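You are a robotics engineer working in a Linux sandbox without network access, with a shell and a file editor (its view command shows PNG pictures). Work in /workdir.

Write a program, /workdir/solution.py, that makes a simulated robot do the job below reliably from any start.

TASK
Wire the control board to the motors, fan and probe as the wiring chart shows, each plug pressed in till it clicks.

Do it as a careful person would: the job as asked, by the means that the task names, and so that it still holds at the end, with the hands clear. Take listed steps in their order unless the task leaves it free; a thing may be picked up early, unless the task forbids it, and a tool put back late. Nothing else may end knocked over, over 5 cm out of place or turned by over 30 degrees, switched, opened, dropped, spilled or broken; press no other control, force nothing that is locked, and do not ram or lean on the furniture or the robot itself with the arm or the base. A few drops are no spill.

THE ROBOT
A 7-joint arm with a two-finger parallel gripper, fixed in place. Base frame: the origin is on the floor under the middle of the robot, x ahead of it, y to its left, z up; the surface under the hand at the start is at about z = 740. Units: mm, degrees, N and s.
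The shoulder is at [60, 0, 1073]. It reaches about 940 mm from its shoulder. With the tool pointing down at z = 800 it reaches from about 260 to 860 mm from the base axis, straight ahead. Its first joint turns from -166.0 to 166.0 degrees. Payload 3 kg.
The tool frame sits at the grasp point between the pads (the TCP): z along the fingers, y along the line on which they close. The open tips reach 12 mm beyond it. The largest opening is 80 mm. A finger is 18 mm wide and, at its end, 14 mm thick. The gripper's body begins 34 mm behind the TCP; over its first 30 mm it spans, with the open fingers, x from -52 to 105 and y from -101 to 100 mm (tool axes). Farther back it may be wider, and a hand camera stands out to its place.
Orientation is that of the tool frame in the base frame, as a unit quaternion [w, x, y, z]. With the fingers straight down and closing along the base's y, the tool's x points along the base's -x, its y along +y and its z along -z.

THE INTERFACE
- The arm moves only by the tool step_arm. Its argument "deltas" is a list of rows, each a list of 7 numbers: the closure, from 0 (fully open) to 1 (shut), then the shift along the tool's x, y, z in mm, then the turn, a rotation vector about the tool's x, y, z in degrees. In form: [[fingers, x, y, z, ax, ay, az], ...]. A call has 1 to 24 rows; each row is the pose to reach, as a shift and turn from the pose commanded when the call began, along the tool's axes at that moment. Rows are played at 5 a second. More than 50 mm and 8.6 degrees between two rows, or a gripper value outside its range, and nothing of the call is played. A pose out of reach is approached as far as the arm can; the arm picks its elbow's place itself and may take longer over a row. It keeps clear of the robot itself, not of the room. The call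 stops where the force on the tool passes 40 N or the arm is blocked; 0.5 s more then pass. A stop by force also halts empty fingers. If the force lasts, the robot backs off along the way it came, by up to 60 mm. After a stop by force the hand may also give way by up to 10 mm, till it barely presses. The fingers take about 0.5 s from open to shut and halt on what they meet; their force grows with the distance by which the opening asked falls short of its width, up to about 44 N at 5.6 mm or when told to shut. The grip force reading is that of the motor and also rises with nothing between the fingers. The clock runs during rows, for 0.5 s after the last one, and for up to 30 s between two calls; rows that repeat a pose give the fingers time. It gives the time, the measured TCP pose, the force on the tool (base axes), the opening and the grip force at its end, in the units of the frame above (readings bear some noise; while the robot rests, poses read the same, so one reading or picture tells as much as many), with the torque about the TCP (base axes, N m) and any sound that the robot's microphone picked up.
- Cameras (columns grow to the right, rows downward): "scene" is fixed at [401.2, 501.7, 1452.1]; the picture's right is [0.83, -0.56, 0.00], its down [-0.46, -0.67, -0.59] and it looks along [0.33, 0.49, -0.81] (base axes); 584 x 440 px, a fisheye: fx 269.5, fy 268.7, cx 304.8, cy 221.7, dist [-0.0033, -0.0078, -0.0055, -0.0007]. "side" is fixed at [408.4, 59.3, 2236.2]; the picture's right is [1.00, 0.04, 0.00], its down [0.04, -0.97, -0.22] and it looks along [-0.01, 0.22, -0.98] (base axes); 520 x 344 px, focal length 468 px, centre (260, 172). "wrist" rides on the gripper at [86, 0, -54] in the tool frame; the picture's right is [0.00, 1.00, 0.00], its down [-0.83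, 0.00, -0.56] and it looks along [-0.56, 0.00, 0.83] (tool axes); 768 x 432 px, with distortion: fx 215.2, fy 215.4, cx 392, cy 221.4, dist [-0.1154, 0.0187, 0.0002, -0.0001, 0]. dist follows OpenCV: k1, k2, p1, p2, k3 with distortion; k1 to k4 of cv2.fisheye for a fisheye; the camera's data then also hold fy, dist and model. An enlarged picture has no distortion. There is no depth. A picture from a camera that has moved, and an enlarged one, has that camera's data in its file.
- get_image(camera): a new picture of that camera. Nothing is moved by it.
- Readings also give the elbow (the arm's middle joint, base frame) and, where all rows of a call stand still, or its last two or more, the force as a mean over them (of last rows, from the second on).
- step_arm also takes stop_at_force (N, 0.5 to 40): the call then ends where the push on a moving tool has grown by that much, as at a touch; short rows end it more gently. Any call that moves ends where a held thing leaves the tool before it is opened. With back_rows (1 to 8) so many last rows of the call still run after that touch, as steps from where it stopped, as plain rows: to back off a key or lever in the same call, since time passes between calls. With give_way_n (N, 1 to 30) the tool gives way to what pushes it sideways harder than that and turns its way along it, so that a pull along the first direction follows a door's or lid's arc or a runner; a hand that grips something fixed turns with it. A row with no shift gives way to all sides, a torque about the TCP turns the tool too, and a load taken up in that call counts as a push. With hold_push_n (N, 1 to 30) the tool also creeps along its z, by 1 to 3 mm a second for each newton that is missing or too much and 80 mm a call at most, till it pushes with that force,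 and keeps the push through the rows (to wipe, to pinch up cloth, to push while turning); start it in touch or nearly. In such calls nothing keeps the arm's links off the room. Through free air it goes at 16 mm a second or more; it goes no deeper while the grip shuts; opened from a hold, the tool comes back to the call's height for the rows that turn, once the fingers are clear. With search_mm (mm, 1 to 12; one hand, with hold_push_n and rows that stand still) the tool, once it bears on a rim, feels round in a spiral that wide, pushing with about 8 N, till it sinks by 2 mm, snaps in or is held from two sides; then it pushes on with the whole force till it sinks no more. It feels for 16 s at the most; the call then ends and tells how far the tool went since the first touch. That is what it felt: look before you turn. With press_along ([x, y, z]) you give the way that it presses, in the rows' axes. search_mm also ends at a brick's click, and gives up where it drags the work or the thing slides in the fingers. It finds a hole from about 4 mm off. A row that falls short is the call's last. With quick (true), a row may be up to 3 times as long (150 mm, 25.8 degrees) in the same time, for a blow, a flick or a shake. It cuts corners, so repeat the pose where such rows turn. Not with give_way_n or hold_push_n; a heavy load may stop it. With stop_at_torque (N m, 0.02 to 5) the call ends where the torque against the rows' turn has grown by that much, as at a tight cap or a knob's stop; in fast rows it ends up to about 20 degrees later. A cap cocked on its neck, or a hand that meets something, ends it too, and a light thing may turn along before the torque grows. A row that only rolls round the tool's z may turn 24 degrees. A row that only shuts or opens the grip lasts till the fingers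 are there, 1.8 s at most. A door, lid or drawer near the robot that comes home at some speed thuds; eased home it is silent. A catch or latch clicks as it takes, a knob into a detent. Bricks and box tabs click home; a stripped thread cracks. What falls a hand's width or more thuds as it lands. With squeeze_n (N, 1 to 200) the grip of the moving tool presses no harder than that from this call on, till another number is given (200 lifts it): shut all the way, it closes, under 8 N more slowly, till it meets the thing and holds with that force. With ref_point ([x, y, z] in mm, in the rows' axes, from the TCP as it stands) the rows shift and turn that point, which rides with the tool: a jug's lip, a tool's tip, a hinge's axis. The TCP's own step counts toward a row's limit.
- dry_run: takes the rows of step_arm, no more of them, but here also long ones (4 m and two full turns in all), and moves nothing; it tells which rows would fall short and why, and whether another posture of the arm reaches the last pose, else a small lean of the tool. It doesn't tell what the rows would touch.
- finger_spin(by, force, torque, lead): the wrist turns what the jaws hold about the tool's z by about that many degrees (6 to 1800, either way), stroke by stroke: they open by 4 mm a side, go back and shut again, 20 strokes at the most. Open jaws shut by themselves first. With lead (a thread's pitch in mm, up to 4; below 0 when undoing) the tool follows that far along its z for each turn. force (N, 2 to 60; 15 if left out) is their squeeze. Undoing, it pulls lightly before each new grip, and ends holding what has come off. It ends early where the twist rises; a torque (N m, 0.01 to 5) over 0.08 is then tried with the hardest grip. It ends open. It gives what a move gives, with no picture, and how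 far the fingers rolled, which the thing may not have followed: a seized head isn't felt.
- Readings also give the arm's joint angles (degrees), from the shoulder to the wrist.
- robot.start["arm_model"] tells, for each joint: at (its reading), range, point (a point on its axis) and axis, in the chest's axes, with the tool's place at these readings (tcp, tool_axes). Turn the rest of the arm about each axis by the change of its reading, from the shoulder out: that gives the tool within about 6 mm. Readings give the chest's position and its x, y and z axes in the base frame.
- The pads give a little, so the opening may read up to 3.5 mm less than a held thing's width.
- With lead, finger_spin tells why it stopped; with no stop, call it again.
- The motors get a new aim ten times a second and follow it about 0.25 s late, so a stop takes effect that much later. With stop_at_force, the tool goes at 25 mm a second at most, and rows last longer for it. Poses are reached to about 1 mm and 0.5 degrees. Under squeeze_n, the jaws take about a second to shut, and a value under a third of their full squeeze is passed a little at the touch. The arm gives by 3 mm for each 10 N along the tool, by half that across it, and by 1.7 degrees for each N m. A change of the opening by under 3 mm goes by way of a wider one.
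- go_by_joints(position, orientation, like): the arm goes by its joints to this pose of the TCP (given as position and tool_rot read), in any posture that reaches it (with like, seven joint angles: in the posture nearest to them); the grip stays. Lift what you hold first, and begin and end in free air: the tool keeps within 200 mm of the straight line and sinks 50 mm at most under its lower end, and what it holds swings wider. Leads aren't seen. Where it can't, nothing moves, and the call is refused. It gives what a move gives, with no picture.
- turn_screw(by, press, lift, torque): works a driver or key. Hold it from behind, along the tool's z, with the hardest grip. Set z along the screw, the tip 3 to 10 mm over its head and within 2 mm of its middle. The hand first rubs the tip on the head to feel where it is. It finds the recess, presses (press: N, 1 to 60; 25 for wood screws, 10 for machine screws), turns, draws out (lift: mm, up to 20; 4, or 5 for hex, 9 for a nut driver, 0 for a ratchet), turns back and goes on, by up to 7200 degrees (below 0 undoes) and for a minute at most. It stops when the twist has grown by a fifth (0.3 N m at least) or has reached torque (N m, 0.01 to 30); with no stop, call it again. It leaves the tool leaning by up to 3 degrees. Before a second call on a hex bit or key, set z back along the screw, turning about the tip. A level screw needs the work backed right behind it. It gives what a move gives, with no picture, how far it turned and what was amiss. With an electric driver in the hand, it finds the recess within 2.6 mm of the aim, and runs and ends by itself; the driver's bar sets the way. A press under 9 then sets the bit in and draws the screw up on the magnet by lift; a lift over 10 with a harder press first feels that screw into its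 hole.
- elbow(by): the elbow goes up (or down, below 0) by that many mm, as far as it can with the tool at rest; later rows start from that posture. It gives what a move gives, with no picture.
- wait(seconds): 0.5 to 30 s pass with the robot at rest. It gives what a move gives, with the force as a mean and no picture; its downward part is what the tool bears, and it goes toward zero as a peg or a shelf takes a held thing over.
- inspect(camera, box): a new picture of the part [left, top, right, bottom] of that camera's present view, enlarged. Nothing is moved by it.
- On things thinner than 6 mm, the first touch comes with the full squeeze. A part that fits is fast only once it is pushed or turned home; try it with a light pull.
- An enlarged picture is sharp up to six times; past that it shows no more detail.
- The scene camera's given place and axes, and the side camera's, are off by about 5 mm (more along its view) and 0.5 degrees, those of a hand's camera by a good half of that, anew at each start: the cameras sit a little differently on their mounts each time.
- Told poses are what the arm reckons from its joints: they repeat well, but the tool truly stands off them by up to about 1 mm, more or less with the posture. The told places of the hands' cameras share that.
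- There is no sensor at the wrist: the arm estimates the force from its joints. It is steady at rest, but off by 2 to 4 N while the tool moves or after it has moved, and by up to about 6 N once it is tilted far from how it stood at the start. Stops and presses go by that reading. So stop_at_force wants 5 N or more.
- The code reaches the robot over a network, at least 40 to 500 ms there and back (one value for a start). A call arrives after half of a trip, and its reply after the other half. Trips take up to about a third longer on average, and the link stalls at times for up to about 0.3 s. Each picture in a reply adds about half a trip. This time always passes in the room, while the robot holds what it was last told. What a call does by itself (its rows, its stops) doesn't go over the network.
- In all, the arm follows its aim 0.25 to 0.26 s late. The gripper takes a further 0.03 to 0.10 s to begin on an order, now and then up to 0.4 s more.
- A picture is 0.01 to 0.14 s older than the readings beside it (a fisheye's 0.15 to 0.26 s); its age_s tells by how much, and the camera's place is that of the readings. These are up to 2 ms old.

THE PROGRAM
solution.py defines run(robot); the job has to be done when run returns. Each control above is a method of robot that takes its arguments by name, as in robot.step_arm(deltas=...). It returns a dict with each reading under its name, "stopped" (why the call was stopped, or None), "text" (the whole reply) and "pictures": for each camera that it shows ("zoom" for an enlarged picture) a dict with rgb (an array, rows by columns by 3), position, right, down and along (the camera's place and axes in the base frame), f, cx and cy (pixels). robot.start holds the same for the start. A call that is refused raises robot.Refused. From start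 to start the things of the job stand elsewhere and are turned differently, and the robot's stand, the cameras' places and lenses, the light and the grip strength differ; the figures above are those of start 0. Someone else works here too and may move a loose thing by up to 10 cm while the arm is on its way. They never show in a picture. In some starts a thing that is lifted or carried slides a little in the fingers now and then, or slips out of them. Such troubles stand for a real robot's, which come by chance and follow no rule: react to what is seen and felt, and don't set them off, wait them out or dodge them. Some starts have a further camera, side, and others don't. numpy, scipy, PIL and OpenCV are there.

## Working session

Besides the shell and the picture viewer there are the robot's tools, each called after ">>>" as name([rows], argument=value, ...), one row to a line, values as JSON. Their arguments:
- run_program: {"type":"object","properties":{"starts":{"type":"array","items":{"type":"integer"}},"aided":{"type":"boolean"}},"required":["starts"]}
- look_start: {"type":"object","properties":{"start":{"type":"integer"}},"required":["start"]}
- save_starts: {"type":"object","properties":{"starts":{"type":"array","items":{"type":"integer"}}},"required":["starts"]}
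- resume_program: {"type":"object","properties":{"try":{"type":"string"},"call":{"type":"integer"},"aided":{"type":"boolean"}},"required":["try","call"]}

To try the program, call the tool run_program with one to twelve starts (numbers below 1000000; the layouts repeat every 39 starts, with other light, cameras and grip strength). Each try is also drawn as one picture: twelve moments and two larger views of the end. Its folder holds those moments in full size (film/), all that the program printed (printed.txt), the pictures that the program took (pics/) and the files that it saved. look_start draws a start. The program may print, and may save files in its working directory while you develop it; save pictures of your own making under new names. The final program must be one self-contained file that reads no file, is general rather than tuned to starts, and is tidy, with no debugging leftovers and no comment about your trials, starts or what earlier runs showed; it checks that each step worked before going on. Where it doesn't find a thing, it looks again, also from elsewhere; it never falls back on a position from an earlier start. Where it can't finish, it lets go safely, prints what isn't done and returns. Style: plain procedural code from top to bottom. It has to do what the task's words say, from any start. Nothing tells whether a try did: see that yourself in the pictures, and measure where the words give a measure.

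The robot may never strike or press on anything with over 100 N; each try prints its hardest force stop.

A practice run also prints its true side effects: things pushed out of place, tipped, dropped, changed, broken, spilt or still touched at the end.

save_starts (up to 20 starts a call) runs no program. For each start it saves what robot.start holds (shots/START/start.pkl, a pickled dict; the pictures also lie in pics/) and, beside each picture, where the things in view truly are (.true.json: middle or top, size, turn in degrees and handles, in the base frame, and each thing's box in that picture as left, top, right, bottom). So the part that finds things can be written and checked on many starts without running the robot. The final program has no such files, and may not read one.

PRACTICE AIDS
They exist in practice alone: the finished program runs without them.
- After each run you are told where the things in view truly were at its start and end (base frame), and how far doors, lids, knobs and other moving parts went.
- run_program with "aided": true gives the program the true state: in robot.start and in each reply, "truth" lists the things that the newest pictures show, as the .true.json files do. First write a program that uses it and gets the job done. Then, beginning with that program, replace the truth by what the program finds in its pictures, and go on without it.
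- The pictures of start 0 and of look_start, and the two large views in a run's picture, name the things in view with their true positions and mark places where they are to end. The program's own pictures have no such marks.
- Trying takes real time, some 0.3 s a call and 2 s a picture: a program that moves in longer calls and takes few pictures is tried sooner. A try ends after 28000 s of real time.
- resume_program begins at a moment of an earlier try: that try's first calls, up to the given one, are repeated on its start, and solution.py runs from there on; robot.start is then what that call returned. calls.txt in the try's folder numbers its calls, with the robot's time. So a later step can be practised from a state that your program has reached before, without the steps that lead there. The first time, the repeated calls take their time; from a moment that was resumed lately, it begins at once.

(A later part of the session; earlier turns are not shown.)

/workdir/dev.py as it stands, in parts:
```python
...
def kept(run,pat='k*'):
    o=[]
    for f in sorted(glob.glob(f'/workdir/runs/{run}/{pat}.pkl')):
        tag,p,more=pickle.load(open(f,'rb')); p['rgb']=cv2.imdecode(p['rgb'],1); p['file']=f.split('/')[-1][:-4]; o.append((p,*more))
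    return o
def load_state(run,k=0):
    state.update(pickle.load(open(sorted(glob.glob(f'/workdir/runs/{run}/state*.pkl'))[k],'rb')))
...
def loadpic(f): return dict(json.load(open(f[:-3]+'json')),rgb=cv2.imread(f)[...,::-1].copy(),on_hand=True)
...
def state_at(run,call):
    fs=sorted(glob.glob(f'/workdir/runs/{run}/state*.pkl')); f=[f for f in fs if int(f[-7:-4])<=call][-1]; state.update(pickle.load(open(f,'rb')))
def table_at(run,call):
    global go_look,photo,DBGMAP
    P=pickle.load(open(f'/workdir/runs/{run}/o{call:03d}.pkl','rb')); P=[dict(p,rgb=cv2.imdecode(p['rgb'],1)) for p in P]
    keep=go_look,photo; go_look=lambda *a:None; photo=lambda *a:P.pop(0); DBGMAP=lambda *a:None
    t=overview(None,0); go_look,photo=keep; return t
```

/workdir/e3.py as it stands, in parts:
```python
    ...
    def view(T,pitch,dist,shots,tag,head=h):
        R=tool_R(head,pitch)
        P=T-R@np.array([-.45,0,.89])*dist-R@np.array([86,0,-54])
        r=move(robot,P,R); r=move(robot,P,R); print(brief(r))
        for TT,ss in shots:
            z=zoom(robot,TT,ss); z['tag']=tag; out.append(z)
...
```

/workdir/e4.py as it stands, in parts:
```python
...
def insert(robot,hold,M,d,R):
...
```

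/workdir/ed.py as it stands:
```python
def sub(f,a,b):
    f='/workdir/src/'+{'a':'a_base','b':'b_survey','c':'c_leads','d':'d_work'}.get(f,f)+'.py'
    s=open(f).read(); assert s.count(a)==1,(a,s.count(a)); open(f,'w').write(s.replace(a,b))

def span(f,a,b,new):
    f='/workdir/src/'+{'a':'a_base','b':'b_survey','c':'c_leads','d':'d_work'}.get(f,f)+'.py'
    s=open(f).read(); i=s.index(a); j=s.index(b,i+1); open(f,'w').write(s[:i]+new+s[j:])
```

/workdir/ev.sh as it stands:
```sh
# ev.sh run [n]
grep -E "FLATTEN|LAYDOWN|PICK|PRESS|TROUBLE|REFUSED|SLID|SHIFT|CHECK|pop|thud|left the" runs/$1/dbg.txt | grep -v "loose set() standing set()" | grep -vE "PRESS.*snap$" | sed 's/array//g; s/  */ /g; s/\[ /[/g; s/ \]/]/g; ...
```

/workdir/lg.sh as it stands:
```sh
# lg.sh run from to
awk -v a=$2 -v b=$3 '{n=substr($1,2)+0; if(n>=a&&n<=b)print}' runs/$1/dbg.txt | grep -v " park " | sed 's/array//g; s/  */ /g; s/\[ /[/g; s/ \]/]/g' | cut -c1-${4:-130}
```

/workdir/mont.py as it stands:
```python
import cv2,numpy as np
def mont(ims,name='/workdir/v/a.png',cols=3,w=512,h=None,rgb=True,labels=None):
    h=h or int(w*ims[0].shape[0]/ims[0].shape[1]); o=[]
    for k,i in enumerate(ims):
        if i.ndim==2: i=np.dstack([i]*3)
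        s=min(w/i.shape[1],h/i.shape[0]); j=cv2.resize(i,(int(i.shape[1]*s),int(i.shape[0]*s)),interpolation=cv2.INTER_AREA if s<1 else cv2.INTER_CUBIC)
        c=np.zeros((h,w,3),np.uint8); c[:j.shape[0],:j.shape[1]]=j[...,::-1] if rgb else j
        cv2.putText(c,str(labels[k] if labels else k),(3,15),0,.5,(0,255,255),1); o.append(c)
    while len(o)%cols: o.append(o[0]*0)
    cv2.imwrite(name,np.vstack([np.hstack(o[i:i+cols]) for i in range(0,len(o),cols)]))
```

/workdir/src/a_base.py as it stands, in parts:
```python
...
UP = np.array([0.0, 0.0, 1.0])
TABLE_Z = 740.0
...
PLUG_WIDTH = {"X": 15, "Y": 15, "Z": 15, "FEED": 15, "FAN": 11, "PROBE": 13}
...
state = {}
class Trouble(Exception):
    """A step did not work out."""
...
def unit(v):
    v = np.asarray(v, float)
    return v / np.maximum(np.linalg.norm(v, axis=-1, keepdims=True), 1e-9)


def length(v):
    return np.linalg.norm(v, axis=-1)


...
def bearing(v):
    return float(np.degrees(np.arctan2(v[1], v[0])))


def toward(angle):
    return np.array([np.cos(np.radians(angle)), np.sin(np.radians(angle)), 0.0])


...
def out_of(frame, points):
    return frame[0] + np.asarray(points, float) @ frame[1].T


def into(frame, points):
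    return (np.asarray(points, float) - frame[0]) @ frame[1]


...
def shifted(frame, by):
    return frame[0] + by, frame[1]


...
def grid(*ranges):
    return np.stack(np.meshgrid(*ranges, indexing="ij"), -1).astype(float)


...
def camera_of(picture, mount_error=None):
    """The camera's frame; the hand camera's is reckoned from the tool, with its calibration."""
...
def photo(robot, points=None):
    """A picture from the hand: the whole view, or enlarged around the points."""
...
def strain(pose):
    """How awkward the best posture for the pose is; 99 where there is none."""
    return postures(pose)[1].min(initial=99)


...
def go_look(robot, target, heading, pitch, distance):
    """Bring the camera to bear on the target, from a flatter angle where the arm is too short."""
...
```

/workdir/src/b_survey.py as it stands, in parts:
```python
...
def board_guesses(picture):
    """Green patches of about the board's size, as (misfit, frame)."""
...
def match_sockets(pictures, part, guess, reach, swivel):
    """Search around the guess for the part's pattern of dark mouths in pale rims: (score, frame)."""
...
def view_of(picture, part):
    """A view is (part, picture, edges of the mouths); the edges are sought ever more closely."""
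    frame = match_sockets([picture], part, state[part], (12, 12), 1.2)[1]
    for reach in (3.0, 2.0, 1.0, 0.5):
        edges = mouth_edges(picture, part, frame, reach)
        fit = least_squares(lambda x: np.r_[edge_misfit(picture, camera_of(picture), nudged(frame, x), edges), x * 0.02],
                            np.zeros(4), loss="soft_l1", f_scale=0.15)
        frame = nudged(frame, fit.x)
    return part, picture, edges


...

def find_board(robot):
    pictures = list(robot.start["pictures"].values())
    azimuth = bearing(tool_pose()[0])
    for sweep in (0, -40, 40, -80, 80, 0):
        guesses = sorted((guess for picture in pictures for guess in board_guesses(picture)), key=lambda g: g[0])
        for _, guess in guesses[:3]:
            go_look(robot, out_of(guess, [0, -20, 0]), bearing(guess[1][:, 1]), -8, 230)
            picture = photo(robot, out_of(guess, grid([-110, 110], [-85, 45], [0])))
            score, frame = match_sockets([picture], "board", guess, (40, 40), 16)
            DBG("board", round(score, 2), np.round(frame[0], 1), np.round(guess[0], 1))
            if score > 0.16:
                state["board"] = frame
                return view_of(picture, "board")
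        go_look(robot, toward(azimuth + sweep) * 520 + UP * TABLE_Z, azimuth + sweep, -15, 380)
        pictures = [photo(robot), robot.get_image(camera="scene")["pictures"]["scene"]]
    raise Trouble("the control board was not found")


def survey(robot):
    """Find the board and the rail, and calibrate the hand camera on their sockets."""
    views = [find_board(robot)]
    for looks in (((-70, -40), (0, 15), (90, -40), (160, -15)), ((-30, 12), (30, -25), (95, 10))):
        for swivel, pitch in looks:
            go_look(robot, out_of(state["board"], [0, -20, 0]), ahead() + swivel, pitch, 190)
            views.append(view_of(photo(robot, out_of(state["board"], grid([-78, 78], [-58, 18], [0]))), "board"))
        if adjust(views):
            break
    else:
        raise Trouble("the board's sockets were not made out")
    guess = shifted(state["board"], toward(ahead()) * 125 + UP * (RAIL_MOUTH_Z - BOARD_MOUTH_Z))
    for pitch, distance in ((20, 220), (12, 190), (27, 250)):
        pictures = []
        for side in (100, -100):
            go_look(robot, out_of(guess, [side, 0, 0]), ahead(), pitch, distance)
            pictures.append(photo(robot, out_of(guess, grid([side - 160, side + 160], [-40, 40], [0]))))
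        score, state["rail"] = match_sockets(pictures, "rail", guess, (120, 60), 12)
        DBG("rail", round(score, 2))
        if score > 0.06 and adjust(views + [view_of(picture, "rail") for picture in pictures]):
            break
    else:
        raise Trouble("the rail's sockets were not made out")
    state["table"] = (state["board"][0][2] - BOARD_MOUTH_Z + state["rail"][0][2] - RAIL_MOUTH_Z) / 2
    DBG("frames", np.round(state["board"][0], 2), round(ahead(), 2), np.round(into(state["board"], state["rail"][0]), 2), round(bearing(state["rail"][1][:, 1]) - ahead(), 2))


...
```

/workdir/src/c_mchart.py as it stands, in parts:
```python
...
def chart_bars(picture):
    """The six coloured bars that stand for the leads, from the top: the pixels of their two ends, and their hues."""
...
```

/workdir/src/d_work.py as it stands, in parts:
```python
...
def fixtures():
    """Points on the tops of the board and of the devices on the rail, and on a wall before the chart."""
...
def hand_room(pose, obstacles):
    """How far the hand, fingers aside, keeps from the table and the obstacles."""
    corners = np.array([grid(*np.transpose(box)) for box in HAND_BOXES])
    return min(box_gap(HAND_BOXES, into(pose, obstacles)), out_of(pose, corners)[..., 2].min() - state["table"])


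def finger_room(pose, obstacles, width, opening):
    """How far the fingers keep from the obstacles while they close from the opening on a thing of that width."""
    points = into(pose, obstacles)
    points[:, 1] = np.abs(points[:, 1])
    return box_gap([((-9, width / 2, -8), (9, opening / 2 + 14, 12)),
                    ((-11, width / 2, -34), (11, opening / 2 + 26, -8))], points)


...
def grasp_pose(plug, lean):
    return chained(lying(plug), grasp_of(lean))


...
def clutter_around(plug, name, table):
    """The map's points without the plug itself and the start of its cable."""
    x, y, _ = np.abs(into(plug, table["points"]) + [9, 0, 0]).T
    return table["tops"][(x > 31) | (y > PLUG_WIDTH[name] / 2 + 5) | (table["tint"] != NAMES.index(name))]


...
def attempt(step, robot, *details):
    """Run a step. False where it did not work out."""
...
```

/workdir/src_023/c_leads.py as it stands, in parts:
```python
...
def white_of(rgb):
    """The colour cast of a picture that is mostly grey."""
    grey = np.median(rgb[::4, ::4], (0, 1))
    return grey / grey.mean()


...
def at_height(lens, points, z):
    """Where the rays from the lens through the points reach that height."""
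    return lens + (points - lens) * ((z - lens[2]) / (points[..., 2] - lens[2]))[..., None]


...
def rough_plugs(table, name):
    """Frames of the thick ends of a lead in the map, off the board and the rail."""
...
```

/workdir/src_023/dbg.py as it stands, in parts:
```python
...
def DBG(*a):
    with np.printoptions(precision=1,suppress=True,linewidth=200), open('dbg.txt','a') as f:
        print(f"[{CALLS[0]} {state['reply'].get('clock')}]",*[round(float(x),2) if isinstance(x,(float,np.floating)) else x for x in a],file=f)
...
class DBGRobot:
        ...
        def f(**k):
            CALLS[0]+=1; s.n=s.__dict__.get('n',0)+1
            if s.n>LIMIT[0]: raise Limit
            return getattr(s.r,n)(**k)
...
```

```bash
cd /workdir; sh lg.sh 024_start123 0 20 140; echo; sh lg.sh 024_start136 0 16 140; grep " board " runs/024_*/dbg.txt | grep -v -e check -e PICK -e PRESS | awk '{print $1,$4}' | cut -c15- | tr '\n' ' '; echo;  grep -h " rail 0" runs/024_*/dbg.txt | grep -v check | awk '{print $4}' | tr '\n' ' '; python - <<'E'
import sys; sys.path.insert(0,'/workdir')
exec(open('/workdir/dev.py').read())
fs=sorted(glob.glob('runs/024_start136/pics/*.png'))[:9]
mont([cv2.imread(f) for f in fs],rgb=False,labels=[f[-14:] for f in fs],w=560,h=330)
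E
```

```text
[0 0.0] plan 0.8 1 1
[1 3.0] . F [-0.5 1.4 -0.6] w 80.1 [57 7 -4 133 2 48 7]
[2 3.0] board 0.13 [362.8 402.3 768.] [362.8 406.6 768.]
[2 3.0] plan 0.83 1 1
[3 5.9] . F [0.1 1. -0.1] w 80.1 [74 4 18 116 1 74 6]
[5 5.9] TROUBLE no view of the place
[7 5.9] plan 0.66 1 1
[8 9.2] . F [0.2 2.1 0.7] w 80.1 [52 7 2 133 1 48 8]
[9 9.2] board 0.1 [362.8 402.3 768.] [362.8 406.6 768.]
[9 9.2] plan 0.83 1 1
[10 12.0] . F [-0.4 0.2 0.3] w 80.1 [79 4 13 116 1 75 6]
[12 12.0] TROUBLE no view of the place

[0 0.0] plan 0.83 1 1
[1 2.7] . F [0.5 1.2 -0.1] w 80.0 [55 13 -2 124 2 51 7]
[2 2.7] board 0.13 [397.3 441.7 768.] [391. 441. 768.]
[2 2.7] plan 0.57 1 1
[3 4.2] . F [0.9 -0.2 -0.9] w 80.0 [55 14 -3 123 2 52 6]
[4 4.2] board 0.13 [397.7 441.8 768.] [399.1 440.3 768.]
[4 4.2] plan 0.57 1 1
[5 5.8] . F [2. 0.1 -0.2] w 80.0 [56 13 -2 124 2 51 8]
[6 5.8] board 0.12 [396.9 442.4 768.] [377.8 451.6 768.]
[6 5.8] plan 0.67 1 1
[7 7.8] . F [1.8 0.8 -1.1] w 80.0 [68 2 14 119 1 74 6]
[9 7.8] plan 0.6 1 1
[10 9.9] . F [1.2 0.4 -0.1] w 80.0 [52 13 2 124 1 51 6]
[11 9.9] board 0.11 [398. 442.6 768.] [388.8 441.8 768.]
[11 9.9] plan 0.74 1 1
[12 13.0] . F [0. 0.2 -0.7] w 80.0 [56 11 4 128 -12 43 -67]
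[13 13.0] board 0.06 [341.3 423.9 768.] [332.8 463.5 768.]
[13 13.0] plan 0.71 1 1
[14 16.0] . F [2.5 -0.3 -0.4] w 80.0 [45 -4 -6 126 1 73 4]
[16 16.0] plan 0.6 1 1
120/dbg.txt:[2 0.2 121/dbg.txt:[2 0.32 123/dbg.txt:[2 0.13 123/dbg.txt:[9 0.1 124/dbg.txt:[2 0.4 125/dbg.txt:[2 0.3 127/dbg.txt:[2 0.31 129/dbg.txt:[2 0.32 132/dbg.txt:[2 0.26 133/dbg.txt:[2 0.22 134/dbg.txt:[2 0.24 135/dbg.txt:[2 0.39 136/dbg.txt:[2 0.13 136/dbg.txt:[4 0.13 136/dbg.txt:[6 0.12 136/dbg.txt:[11 0.11 136/dbg.txt:[13 0.06 136/dbg.txt:[18 0.13 136/dbg.txt:[20 0.12 136/dbg.txt:[25 0.12 136/dbg.txt:[30 0.12 136/dbg.txt:[32 0.11 136/dbg.txt:[40 0.13 136/dbg.txt:[43 the 136/dbg.txt:[47 0.13 136/dbg.txt:[49 0.13 136/dbg.txt:[51 0.1 136/dbg.txt:[56 0.13 136/dbg.txt:[58 0.06 136/dbg.txt:[63 0.13 136/dbg.txt:[65 0.13 136/dbg.txt:[70 0.13 136/dbg.txt:[75 0.13 136/dbg.txt:[77 0.13 136/dbg.txt:[87 0.12 136/dbg.txt:[90 the 
0.12 0.12 0.13 0.12 0.19 0.11 0.08 0.25 0.23 0.2 0.22 
```

View /workdir/v/a.png

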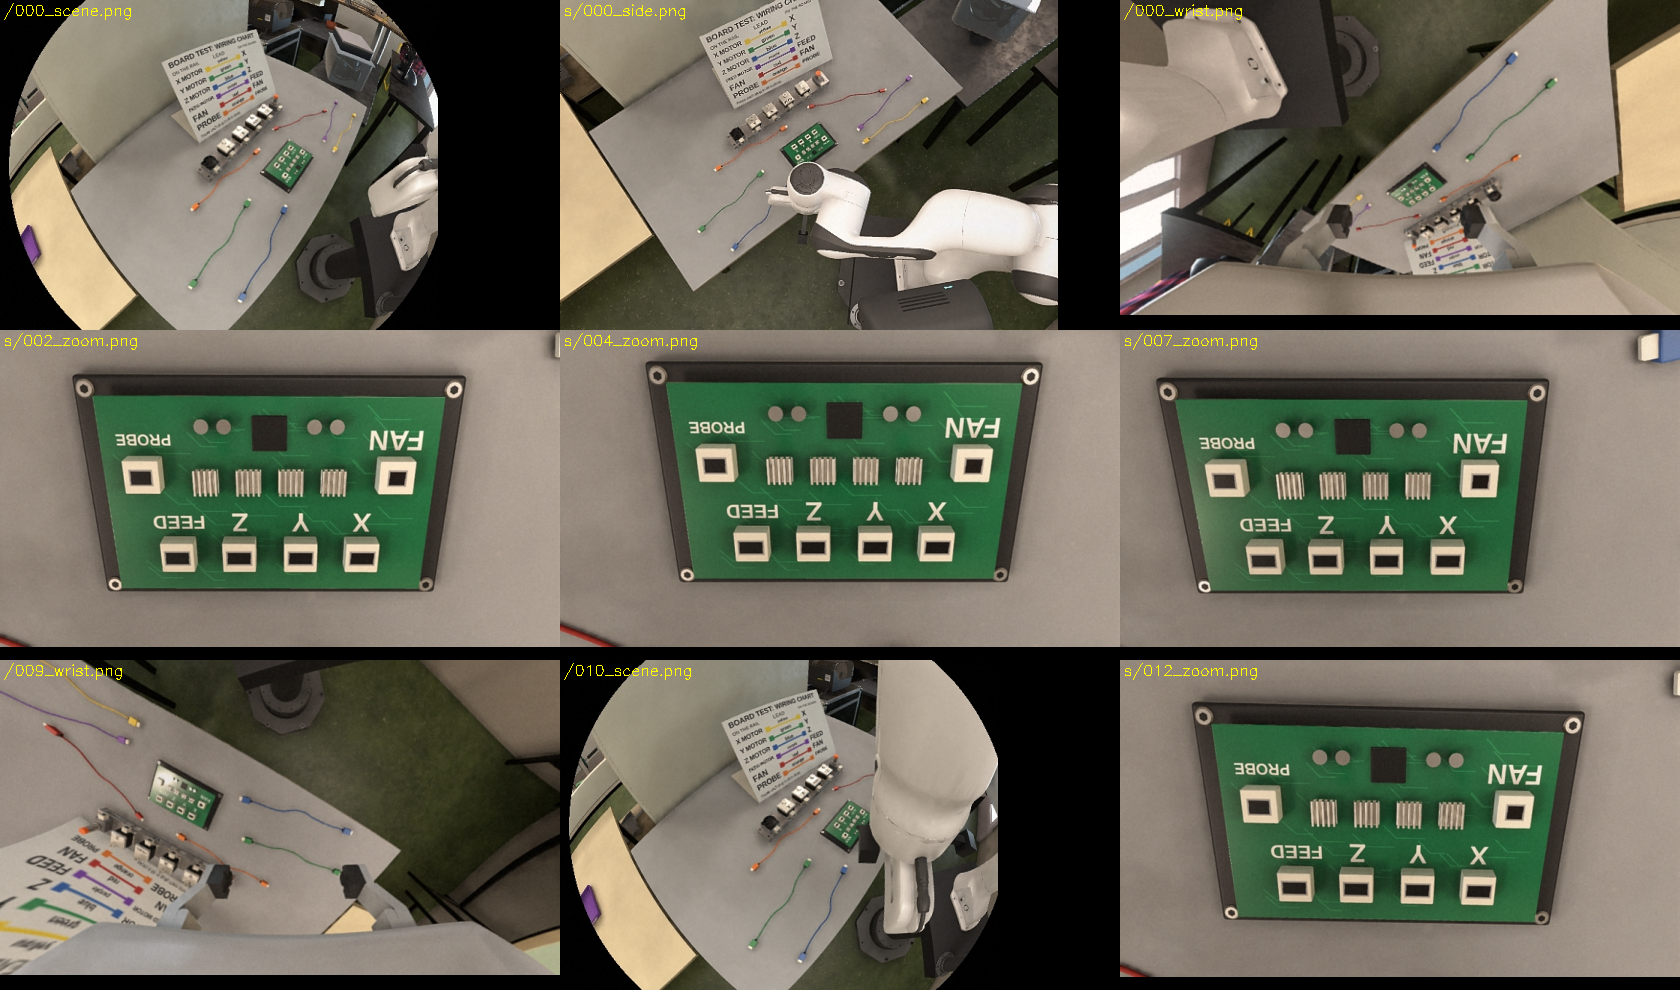

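```bash
cd /workdir && cat > t22.py <<'E'
exec(open('dev.py').read())
B=pickle.load(open('boards.pkl','rb'))
for r in sorted(glob.glob('runs/02[234]_*')):
    k=int(r.split('start')[1]); f=sorted(glob.glob(r+'/pics/*_zoom.png'),key=lambda f:int(f.split('/')[-1].split('_')[0]))[0]
    p=loadpic(f); b=B[k%39]
    print(k,[round(match_sockets([p],'board',(b[0]+UP*z,b[1]),(12,12),2)[0],2) for z in range(-10,11,2)])
E
python t22.py; grep -h adjust runs/02[34]*/dbg.txt | awk -F']' 'NR%2==0{print $2,$3}' | cut -c1-110
```

```text
107 [0.15, 0.16, 0.16, 0.12, 0.17, 0.14, 0.13, 0.1, 0.11, 0.07, 0.07]
40 [0.13, 0.11, 0.16, 0.17, 0.19, 0.29, 0.39, 0.4, 0.27, 0.21, 0.13]
53 [0.05, 0.04, 0.07, 0.04, 0.06, 0.07, 0.06, 0.07, 0.05, 0.07, 0.07]
65 [0.03, 0.03, 0.02, 0.01, 0.01, 0.0, 0.01, 0.01, 0.01, 0.01, 0.0]
74 [0.17, 0.25, 0.32, 0.4, 0.4, 0.29, 0.14, 0.12, 0.11, 0.07, 0.08]
83 [0.16, 0.18, 0.26, 0.38, 0.4, 0.39, 0.23, 0.16, 0.13, 0.1, 0.09]
114 [0.13, 0.15, 0.17, 0.2, 0.3, 0.4, 0.38, 0.27, 0.18, 0.13, 0.12]
20 [0.11, 0.14, 0.14, 0.13, 0.19, 0.24, 0.33, 0.34, 0.25, 0.18, 0.13]
50 [0.13, 0.19, 0.25, 0.36, 0.4, 0.3, 0.18, 0.13, 0.13, 0.11, 0.07]
53 [0.06, 0.04, 0.07, 0.04, 0.06, 0.07, 0.05, 0.07, 0.06, 0.06, 0.07]
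68 [0.14, 0.18, 0.2, 0.32, 0.4, 0.4, 0.29, 0.19, 0.13, 0.11, 0.12]
74 [0.17, 0.26, 0.31, 0.38, 0.36, 0.24, 0.15, 0.13, 0.11, 0.1, 0.07]
120 [0.13, 0.13, 0.13, 0.14, 0.17, 0.2, 0.31, 0.4, 0.4, 0.33, 0.17]
121 [0.13, 0.19, 0.2, 0.31, 0.4, 0.39, 0.3, 0.19, 0.13, 0.1, 0.12]
123 [0.26, 0.38, 0.32, 0.25, 0.16, 0.13, 0.11, 0.1, 0.07, 0.07, 0.07]
124 [0.13, 0.16, 0.2, 0.25, 0.4, 0.4, 0.37, 0.19, 0.13, 0.13, 0.09]
125 [0.16, 0.16, 0.26, 0.35, 0.4, 0.37, 0.19, 0.14, 0.13, 0.13, 0.07]
127 [0.13, 0.12, 0.13, 0.17, 0.2, 0.27, 0.4, 0.4, 0.37, 0.2, 0.12]
129 [0.12, 0.14, 0.14, 0.13, 0.2, 0.24, 0.31, 0.38, 0.29, 0.15, 0.13]
132 [0.18, 0.19, 0.27, 0.37, 0.4, 0.3, 0.21, 0.13, 0.13, 0.13, 0.07]
133 [0.11, 0.13, 0.13, 0.15, 0.18, 0.22, 0.36, 0.4, 0.35, 0.23, 0.15]
134 [0.04, 0.05, 0.07, 0.03, 0.07, 0.07, 0.08, 0.09, 0.1, 0.07, 0.07]
135 [0.17, 0.17, 0.22, 0.34, 0.4, 0.38, 0.29, 0.14, 0.12, 0.13, 0.07]
136 [0.28, 0.35, 0.29, 0.26, 0.15, 0.13, 0.12, 0.08, 0.07, 0.07, 0.07]
 adjust [144, 119, 144, 144, 134, 96, 96  0.15 [ 1.8 -2.4  0.3 -0.   0.  -0. 
 adjust [136, 72, 144, 129, 120, 89, 83  0.18 [-1.   1.9  5.3 -0.1 -0.  -0. 
 adjust [108, 85, 111, 91, 88, 96, 95  0.23 [ 0.7  2.5 -1.6 -0.1  0.3  0.2
 adjust [144, 120, 144, 144, 120, 94, 94  0.17 [-0.2 -3.  -0.4 -0.  -0.1  0. 
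 adjust [144, 136, 144, 141, 120, 86, 93  0.16 [-2.2  1.3  0.1 -0.1 -0.1  0.1
 adjust [144, 110, 144, 144, 120, 71, 77  0.21 [-1.4 -0.6 -3.2  0.   0.   0.3
 adjust [144, 120, 144, 144, 120, 89, 93  0.2 [-1.4 -1.6  5.4 -0.1  0.4 -0.2
 adjust [144, 119, 144, 144, 120, 93, 89  0.19 [-2.4  2.7  0.8 -0.  -0.2  0.5
 adjust [84, 84, 144, 143, 84, 87, 78  0.21 [-0.6  1.9  1.1 -0.1 -0.2 -0.1
 adjust [112, 92, 138, 144, 120, 69, 74  0.18 [ 1.   0.9 -1.4  0.2  0.2 -0.1
 adjust [144, 136, 144, 139, 120, 96, 95  0.17 [-2.1 -1.6  3.4  0.2  0.2 -0.1
 adjust [142, 111, 144, 133, 120, 75, 65  0.23 [-0.8  2.8  3.7  0.2  0.4  0.3
 adjust [144, 96, 144, 144, 120, 92, 95  0.15 [ 0.5  1.4 -1.7  0.1  0.6  0.1
 adjust [144, 120, 144, 144, 120, 94, 95  0.16 [-2.6  1.6  6.7 -0.1 -0.1  0.3
 adjust [144, 115, 144, 141, 120, 93, 91  0.22 [-1.6  0.5 -4.6  0.3 -0.1 -0.2
 adjust [144, 114, 144, 144, 120, 96, 93  0.14 [ 0.3 -1.9 -0.6 -0.4  0.3  0.1
```

```bash
cd /workdir && python - <<'E'
exec(open('/workdir/ed.py').read())
span('b','def find_board','def survey','''def confirm_board(robot, guess):
    """Look closely for the board near the guess; that also tells roughly how far the camera sits off along its view."""
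    go_look(robot, out_of(guess, [0, -20, 0]), bearing(guess[1][:, 1]), -8, 230)
    picture, matches = photo(robot, out_of(guess, grid([-110, 110], [-85, 45], [0]))), []
    for depth in range(-16, 17, 4):
        state["mount_error"][2] = depth
        matches.append((*match_sockets([picture], "board", guess, (40, 40), 16), depth))
    score, state["board"], state["mount_error"][2] = max(matches, key=lambda match: match[0])
    DBG("board", round(score, 2), np.round(state["board"][0], 1), np.round(guess[0], 1), state["mount_error"][2])
    if score < 0.18:
        raise Trouble("a green patch is not the board")
    state["views"] = [view_of(picture, "board")]


def find_board(robot):
    pictures = list(robot.start["pictures"].values())
    azimuth = bearing(robot.start["position"])
    for sweep in (0, -40, 40, -80, 80, 0):
        guesses = sorted((guess for picture in pictures for guess in board_guesses(picture)), key=lambda g: g[0])
        if any(attempt(confirm_board, robot, guess) for _, guess in guesses[:3]):
            return
        attempt(go_look, robot, toward(azimuth + sweep) * 520 + UP * TABLE_Z, azimuth + sweep, -15, 380)
        pictures = [photo(robot), robot.get_image(camera="scene")["pictures"]["scene"]]
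    raise Trouble("the control board was not found")


''')
sub('b','    views = [find_board(robot)]\n','    find_board(robot)\n    views = state["views"]\n')
sub('b','(12, 12), 1.2)','(24, 24), 2)')
E
for s in 127 129 133; do sh ev.sh 024_start$s 42 | awk '!s[$3 $4 $5 $6]++'; echo; done; cat t7.py; ls runs/024_start133/m* | tail -3
```

```text
[21 37] PICK X rail [[152 -131] 86 [420  -158] -97] 8
[39 74] SLID
[49 95] PICK X board [[-205 -64] 105] 2
[80 148] PICK Y rail [[-102 -136] -93 [-375 -135] 93] 8
[107 198] PICK Y board [[-253 -87] 115] 2
[138 252] PICK FEED rail [[140 -20] 73 [399 -95] -106] 8
[165 305] PICK FEED board [[189  -91] -121] 2
[193 354] PICK Z rail [[-324 -16] 105 [-62 59] -73] 4
[220 409] PICK Z board [[252 -72] -106] 2
[251 463] PICK FAN rail [[201  -17] 100 [466 30] -81] 8
[278 515] PICK FAN board [[-365 -53] 105] 2
[309 570] PICK PROBE rail [[-165 61] -113 [-414 170] 66] 0
[318 583] SHIFT PROBE [-379 156 11] 110 31
[323 597] LAYDOWN PROBE
[346 640] PICK PROBE rail [[402 -31] -111 [135 7] 81] 8
[355 660] FLATTEN PROBE 4 [-0 87] 10
[356 662] TROUBLE the plug lies on its side
[383 709] FLATTEN PROBE 7 [-0 -89] 10
[402 739] PICK PROBE board [[403 -30] -111 [135 8] 81] 4
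[411 759] FLATTEN PROBE 6 [-0 85] 10
[431 794] PICK PROBE rail [[107 23] -48] 0
[442 817]  [57 -50 58] F [1 1 2] w 12 [-42 61 66 150 -146 43 94] EXTRA {'heard': 'pop'}
[445 821] REFUSED [-6 -33 46 133 26 63 -18]
[472 878] PICK PROBE board [[319  24] -138] 0
[500 925] PICK PROBE board [[312 -48] -161] 2

[25 33] PICK FEED rail [[150 -18] 112 [389 98] -71] 8
[52 78] PICK FEED board [[224  -25] -89] 2
[80 119] PICK Z rail [[-55 -151] -108 [-317 -83] 78] 7
[109 172] PICK Z board [[285 -14] -86] 2
[138 219] PICK X rail [[90 -126] 106 [351 -64] -78] 8
[165 262] PICK X board [[-63 -152] -170] 0
[173 272] LAYDOWN X
[193 302] PICK X board [[-198 -95] 122] 2
[202 319] FLATTEN X 14 [-3 1] 1
[204 321] TROUBLE the plug is not squarely between the fingers
[222 344] PICK X board [[-191 -93] 125] 2
[250 385] PICK Y rail [[-477 -45] 98 [-205 -10] -83] 8
[277 427] PICK Y board [[-265 -76] 111] 2
[307 470] PICK FAN rail [[461 -5] -99 [198 49] 74] 7
[334 513] PICK FAN board [[-311 -106] 117] 2
[362 554] PICK PROBE rail [[-171 71] -113 [-419 179] 66] 1
[373 571] REFUSED [145 -19 -68 125 -22 36 -203]
[394 605] PICK PROBE board [[343 -69] -105] 2

[21 28] PICK FEED rail [[96 -141] 112 [352 -48] -75] 4
[48 76] PICK FEED board [[226  13] -74] 2
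[78 126] PICK X rail [[190 -85] 114 [444 5] -72] 8
[105 171] PICK X board [[-215 -58] 108] 2
[134 214] PICK Y rail [[-175 -119] -90 [-446 -132] 97] 8
[161 259] PICK Y board [[-272 -42] 95] 2
[193 306] PICK Z rail [[-185 -9] -120 [-426 109] 70] 7
[220 354] PICK Z board [[285 -66] -109] 2
[250 395] PICK PROBE rail [[-304 15] 104 [-47 81] -75] 4
[277 447] PICK PROBE board [[353  -67] -107] 2
[305 488] PICK FAN rail [[360  169] -68 [102 71] 109] 0
[314 498] TROUBLE the cable cannot be reached

exec(open('dev.py').read())
run=sys.argv[1]; load_state(run,0)
K=[k for c in sys.argv[2:] for k in kept(run,f'k{c}*')]
ims=[]
for p,*m in K:
    ims.append(draw_plug(p,m[1],PLUG_WIDTH[m[0]]) if len(m)>1 else p['rgb'])
mont(ims,cols=3,w=500,rgb=True,labels=[k[0]['file'] for k in K])
runs/024_start133/m490.jpg
runs/024_start133/m493.jpg
runs/024_start133/m496.jpg
```

```bash
cd /workdir && python - <<'E'
import sys; sys.path.insert(0,'/workdir')
exec(open('/workdir/dev.py').read())
fs=['133/m305','127/m309','127/m346','127/m472','129/m165','129/m193']
mont([cv2.imread('runs/024_start%s.jpg'%f) for f in fs],rgb=False,labels=fs,w=900,cols=2)
E
python - <<'E'
import sys; sys.path.insert(0,'/workdir')
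exec(open('/workdir/dev.py').read())
for r,c,name in (('024_start133',305,'FAN'),('024_start127',309,'PROBE')):
    state_at(r,c); T=table_at(r,c); width=PLUG_WIDTH[name]
    for plug in rough_plugs(T,name):
        clutter=clutter_around(plug,name,T); ob=np.vstack([fixtures(),clutter]); print(plug[0])
        for lean in (-20,-10,0,15,25,35,45):
            pose=grasp_pose(plug,lean)
            print('  ',lean,np.array([hand_room(pose,ob),finger_room(pose,ob,width,width+4),strain(pose),strain(shifted(pose,UP*70))]))
E
sh lg.sh 024_start129 193 204 120
```

```text
[770.84 304.58 745.23]
   -20 [ 0.   29.28 99.   99.  ]
   -10 [ 0.   29.06 99.    0.54]
   0 [ 0.   29.05  0.24  0.16]
   15 [ 0.   29.05  0.14  0.1 ]
   25 [ 0.   26.51  0.13  0.09]
   35 [ 0.   24.31  0.13  0.09]
   45 [ 0.   21.63  0.13  0.09]
[519.39 417.54 745.23]
   -20 [0.   0.   0.23 0.25]
   -10 [0.   0.   0.12 0.12]
   0 [0.   0.   0.07 0.07]
   15 [0.   0.   0.07 0.06]
   25 [0.   0.   0.07 0.06]
   35 [0.   0.   0.09 0.07]
   45 [0.   0.   0.1  0.08]
[286.07 565.07 745.22]
   -20 [0.   0.   0.11 0.1 ]
   -10 [0.   0.   0.08 0.07]
   0 [0.   0.   0.06 0.06]
   15 [0.   0.   0.07 0.06]
   25 [0.   0.   0.08 0.07]
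   35 [0.   0.   0.1  0.08]
   45 [0.   0.   0.15 0.11]
[186.92 818.46 745.22]
   -20 [18.99 31.94 99.   99.  ]
   -10 [34.36 31.14 99.   99.  ]
   0 [23.61 30.72 99.   99.  ]
   15 [ 0.   29.    1.91  1.4 ]
   25 [ 0.   26.45  1.41  1.16]
   35 [ 0.   24.26  0.64  0.88]
   45 [ 0.   21.56  0.21  0.19]
[193 302.0] PICK X board [(([-198.2, -95.5]), 122)] 2
[193 302.0] plan 16.26 1 1
[194 306.9] . [-121.9 -148. 125.6] F [-1.1 0.3 1.] w 80.0 [28 8 24 146 45 58 30]
[195 306.9] plug 0.4 [-194.2 -89.3 -22.7] 116.03
[195 306.9] plan 15.1 1 1
[196 309.1] . [-191.2 -89.4 70.7] F [-0.1 0.2 0.8] w 80.0 [33 27 27 133 42 48 36]
[197 309.1] fit 0.16 0.1 [195.6 439. 755.9] [-3.1 1.3]
[197 309.1] plug 0.1 [-191.7 -92.2 -13.2] 122.38
[198 311.1] . [-190.9 -89.3 71.] F [-0.3 0.7 -0.1] w 25.1 [33 27 27 133 43 48 36]
[199 312.1] . [-186.4 -87.7 44.9] F [-0.8 0.1 1.6] w 25.1 [33 31 26 132 42 46 34]
[200 313.7] . [-185.6 -89. 28.3] F [-0.6 0.8 0.9] w 25.1 [33 33 26 131 42 44 33]
[201 316.0] . [-186. -88.7 28.4] F [-1.5 1. 1.1] w 0.8 [33 33 26 131 42 44 33]
[202 319.3] . [-185.7 -89.1 23.7] F [-3.4 -4.6 25.6] w 0.8 [33 34 26 131 42 44 32]
[202 319.3] FLATTEN X 14.51 [-3.1 1.3] 1.7
[203 320.4] . [-185.8 -89. 23.7] F [-3.1 -4.6 25.7] w 0.8 [33 34 26 131 42 44 32]
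[204 321.4] . [-185.8 -89. 23.7] F [-3.2 -4.4 26.] w 0.8 [33 34 26 131 42 44 32]
[204 321.4] TROUBLE the plug is not squarely between the fingers
```

View /workdir/v/a.png

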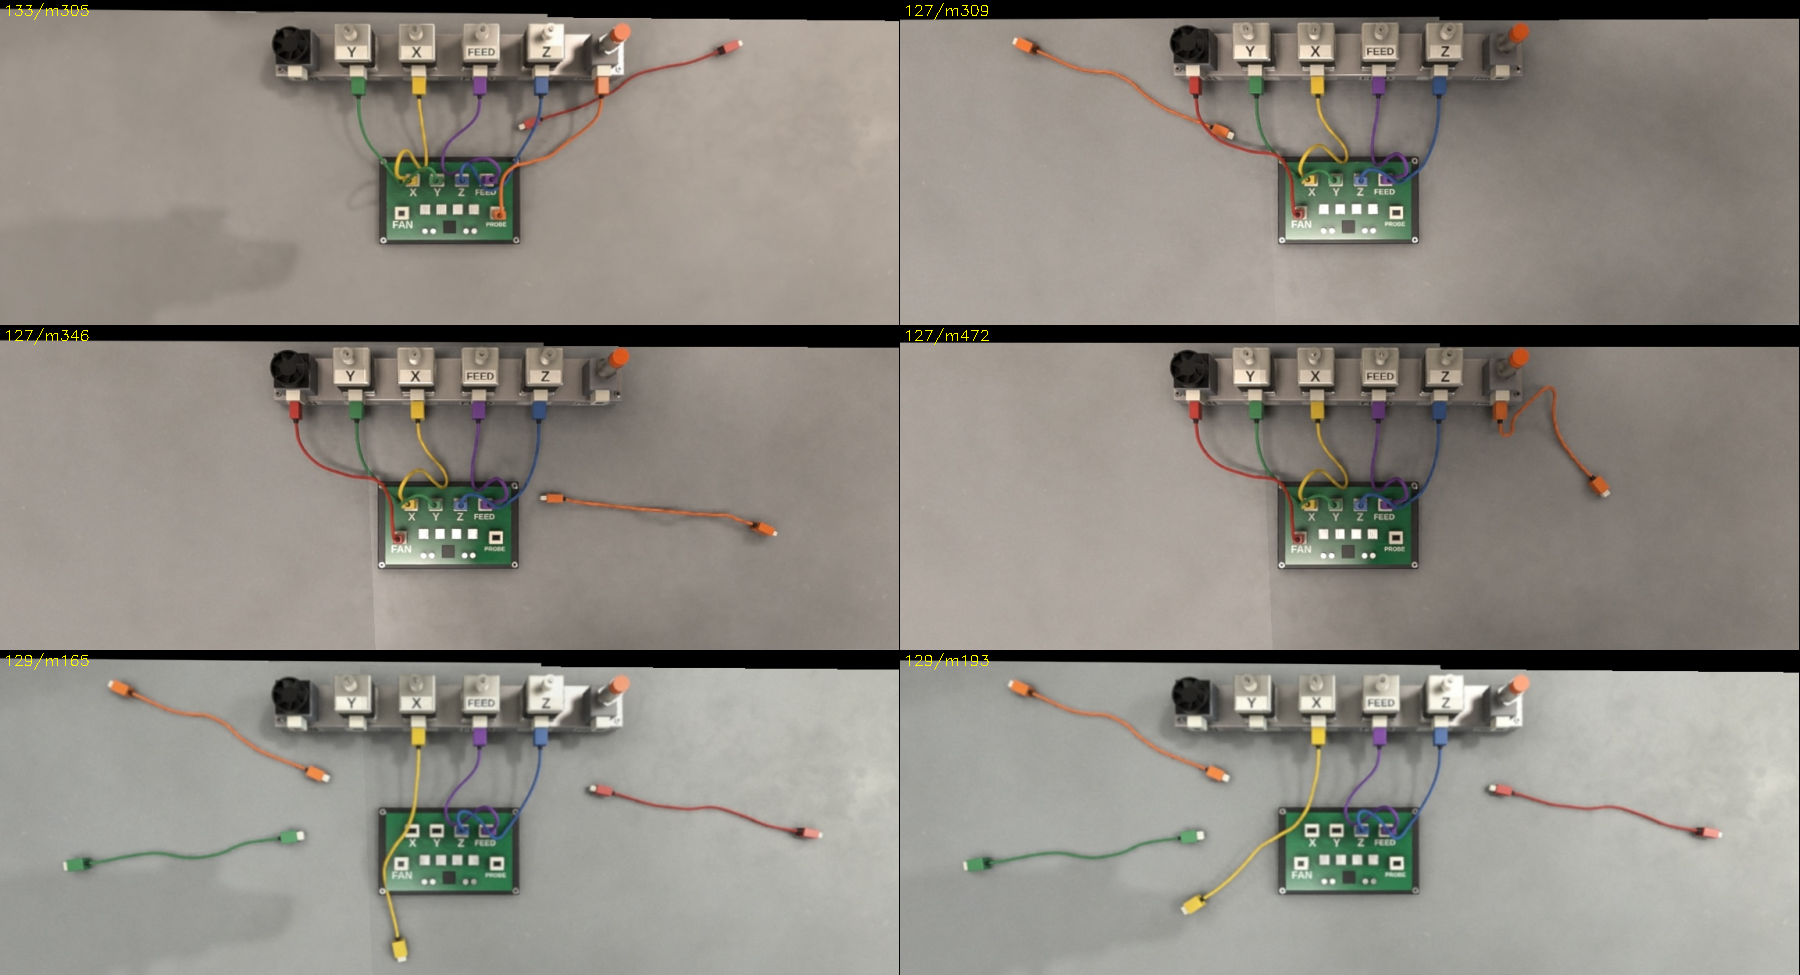

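```bash
cd /workdir && cat > t22.py <<'E'
exec(open('dev.py').read())
ims=[];D=[]
for r in sorted(glob.glob('runs/02[34]_*')):
    r=r[5:]; K=kept(r,'k*chart')
    if not K: continue
    load_state(r); p=K[0][0]; state['white']=white_of(p['rgb']); ends,h=chart_bars(p)
    H=cv2.findHomography(grid(range(6),[0,1]).reshape(-1,2),ends.reshape(-1,2))[0]
    c=cv2.perspectiveTransform(grid(np.arange(-4,8,.04),np.arange(-1.5,2.5,.01)),H)
    ims.append(cv2.remap(p['rgb'],c.astype(np.float32),None,1)); D.append((p,camera_of(p),ends,H,state['board'],r))
mont(ims[:8],cols=4,w=400)
pickle.dump(D,open('/tmp/D.pkl','wb'))
E
python t22.py; grep -h READ runs/024*/dbg.txt | sed 's/.*READ \[//; s/\].*//' | tr ',' '\n' | sort -n | head -3
```

```text
 0.54
 0.55
 0.55
```

View /workdir/v/a.png

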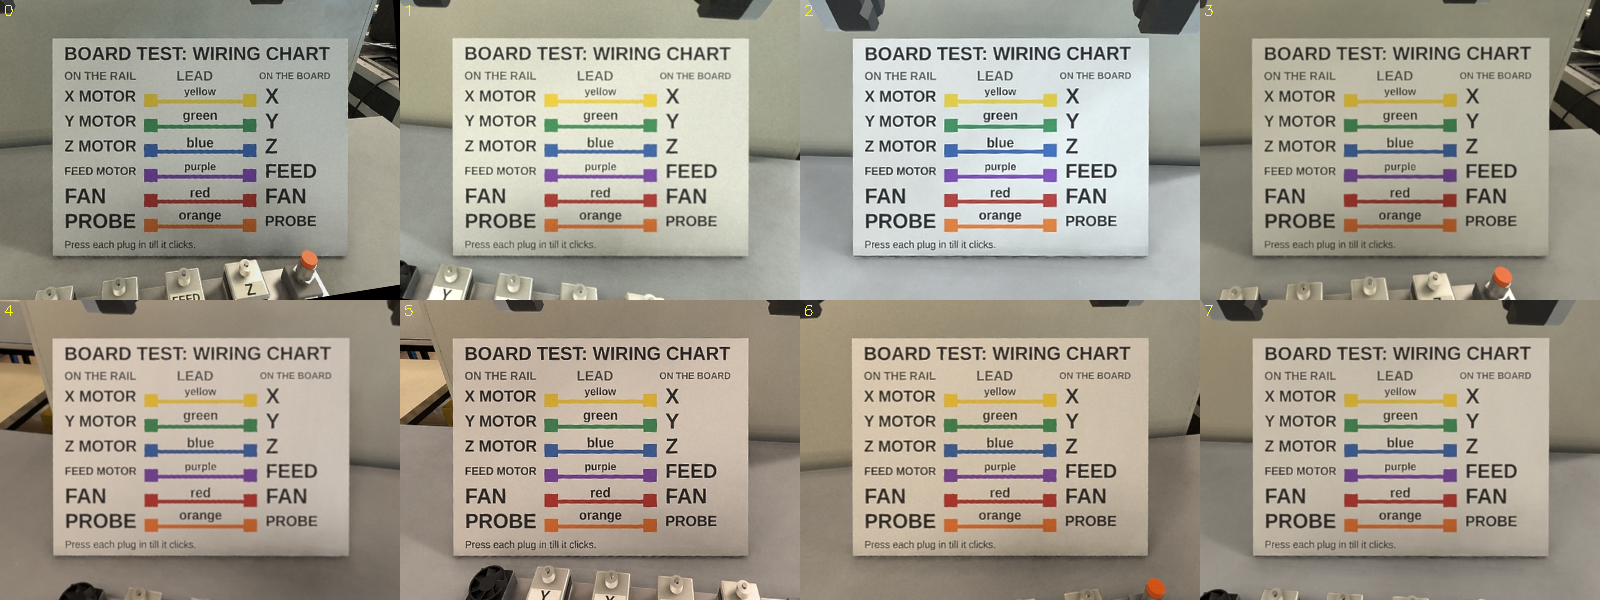

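```bash
cd /workdir && cat > t22.py <<'E'
exec(open('dev.py').read())
for p,cam,ends,H,board,r in pickle.load(open('/tmp/D.pkl','rb')):
    px=cv2.perspectiveTransform(grid([6.24,-2.48],[-0.97,1.99]),H)
    rays=np.dstack([(px-[p['cx'],p['cy']])/p['f'],np.ones((2,2))])@cam[1].T
    foot=at_height(cam[0],cam[0]+rays[0],743); x=unit(foot[1]-foot[0])
    top=cam[0]+rays[1]*(((foot-cam[0])@x)/(rays[1]@x))[:,None]
    print(r[9:],into(board,foot)[:,:2].round().ravel(),length(foot[1]-foot[0]).round(),length(top-foot).round(),(top-foot)[:,2].round())
E
python t22.py; python - <<'E'
import cv2,sys
sys.path.insert(0,'/workdir')
from mont import *
mont([cv2.imread(f'/workdir/shots/{k}/pics/000_scene.png') for k in (16,10,19,3)],rgb=False,cols=2,w=700)
E
```

```text
114 [-137.  249.  283.  192.] 423.0 [303. 302.] [261. 261.]
20 [-133.  218.  286.  279.] 424.0 [302. 303.] [261. 262.]
50 [-208.  280.  215.  299.] 424.0 [303. 303.] [262. 261.]
53 [-116.  248.  305.  217.] 423.0 [303. 302.] [261. 261.]
68 [-271.  229.  146.  297.] 422.0 [302. 302.] [260. 260.]
74 [-272.  209.  150.  241.] 423.0 [302. 302.] [260. 260.]
120 [-180.  300.  238.  239.] 423.0 [303. 301.] [260. 260.]
121 [-178.  250.  245.  271.] 423.0 [302. 302.] [262. 261.]
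124 [-189.  230.  234.  243.] 422.0 [304. 302.] [260. 260.]
125 [-219.  242.  204.  270.] 424.0 [302. 305.] [261. 262.]
127 [-330.  241.   92.  243.] 421.0 [303. 301.] [262. 260.]
129 [-150.  288.  270.  256.] 421.0 [303. 301.] [260. 260.]
132 [-223.  215.  200.  201.] 423.0 [302. 301.] [262. 262.]
133 [-316.  221.  104.  257.] 422.0 [301. 303.] [260. 260.]
134 [-241.  272.  181.  255.] 422.0 [301. 303.] [258. 258.]
135 [-212.  195.  201.  293.] 424.0 [303. 302.] [261. 261.]
```

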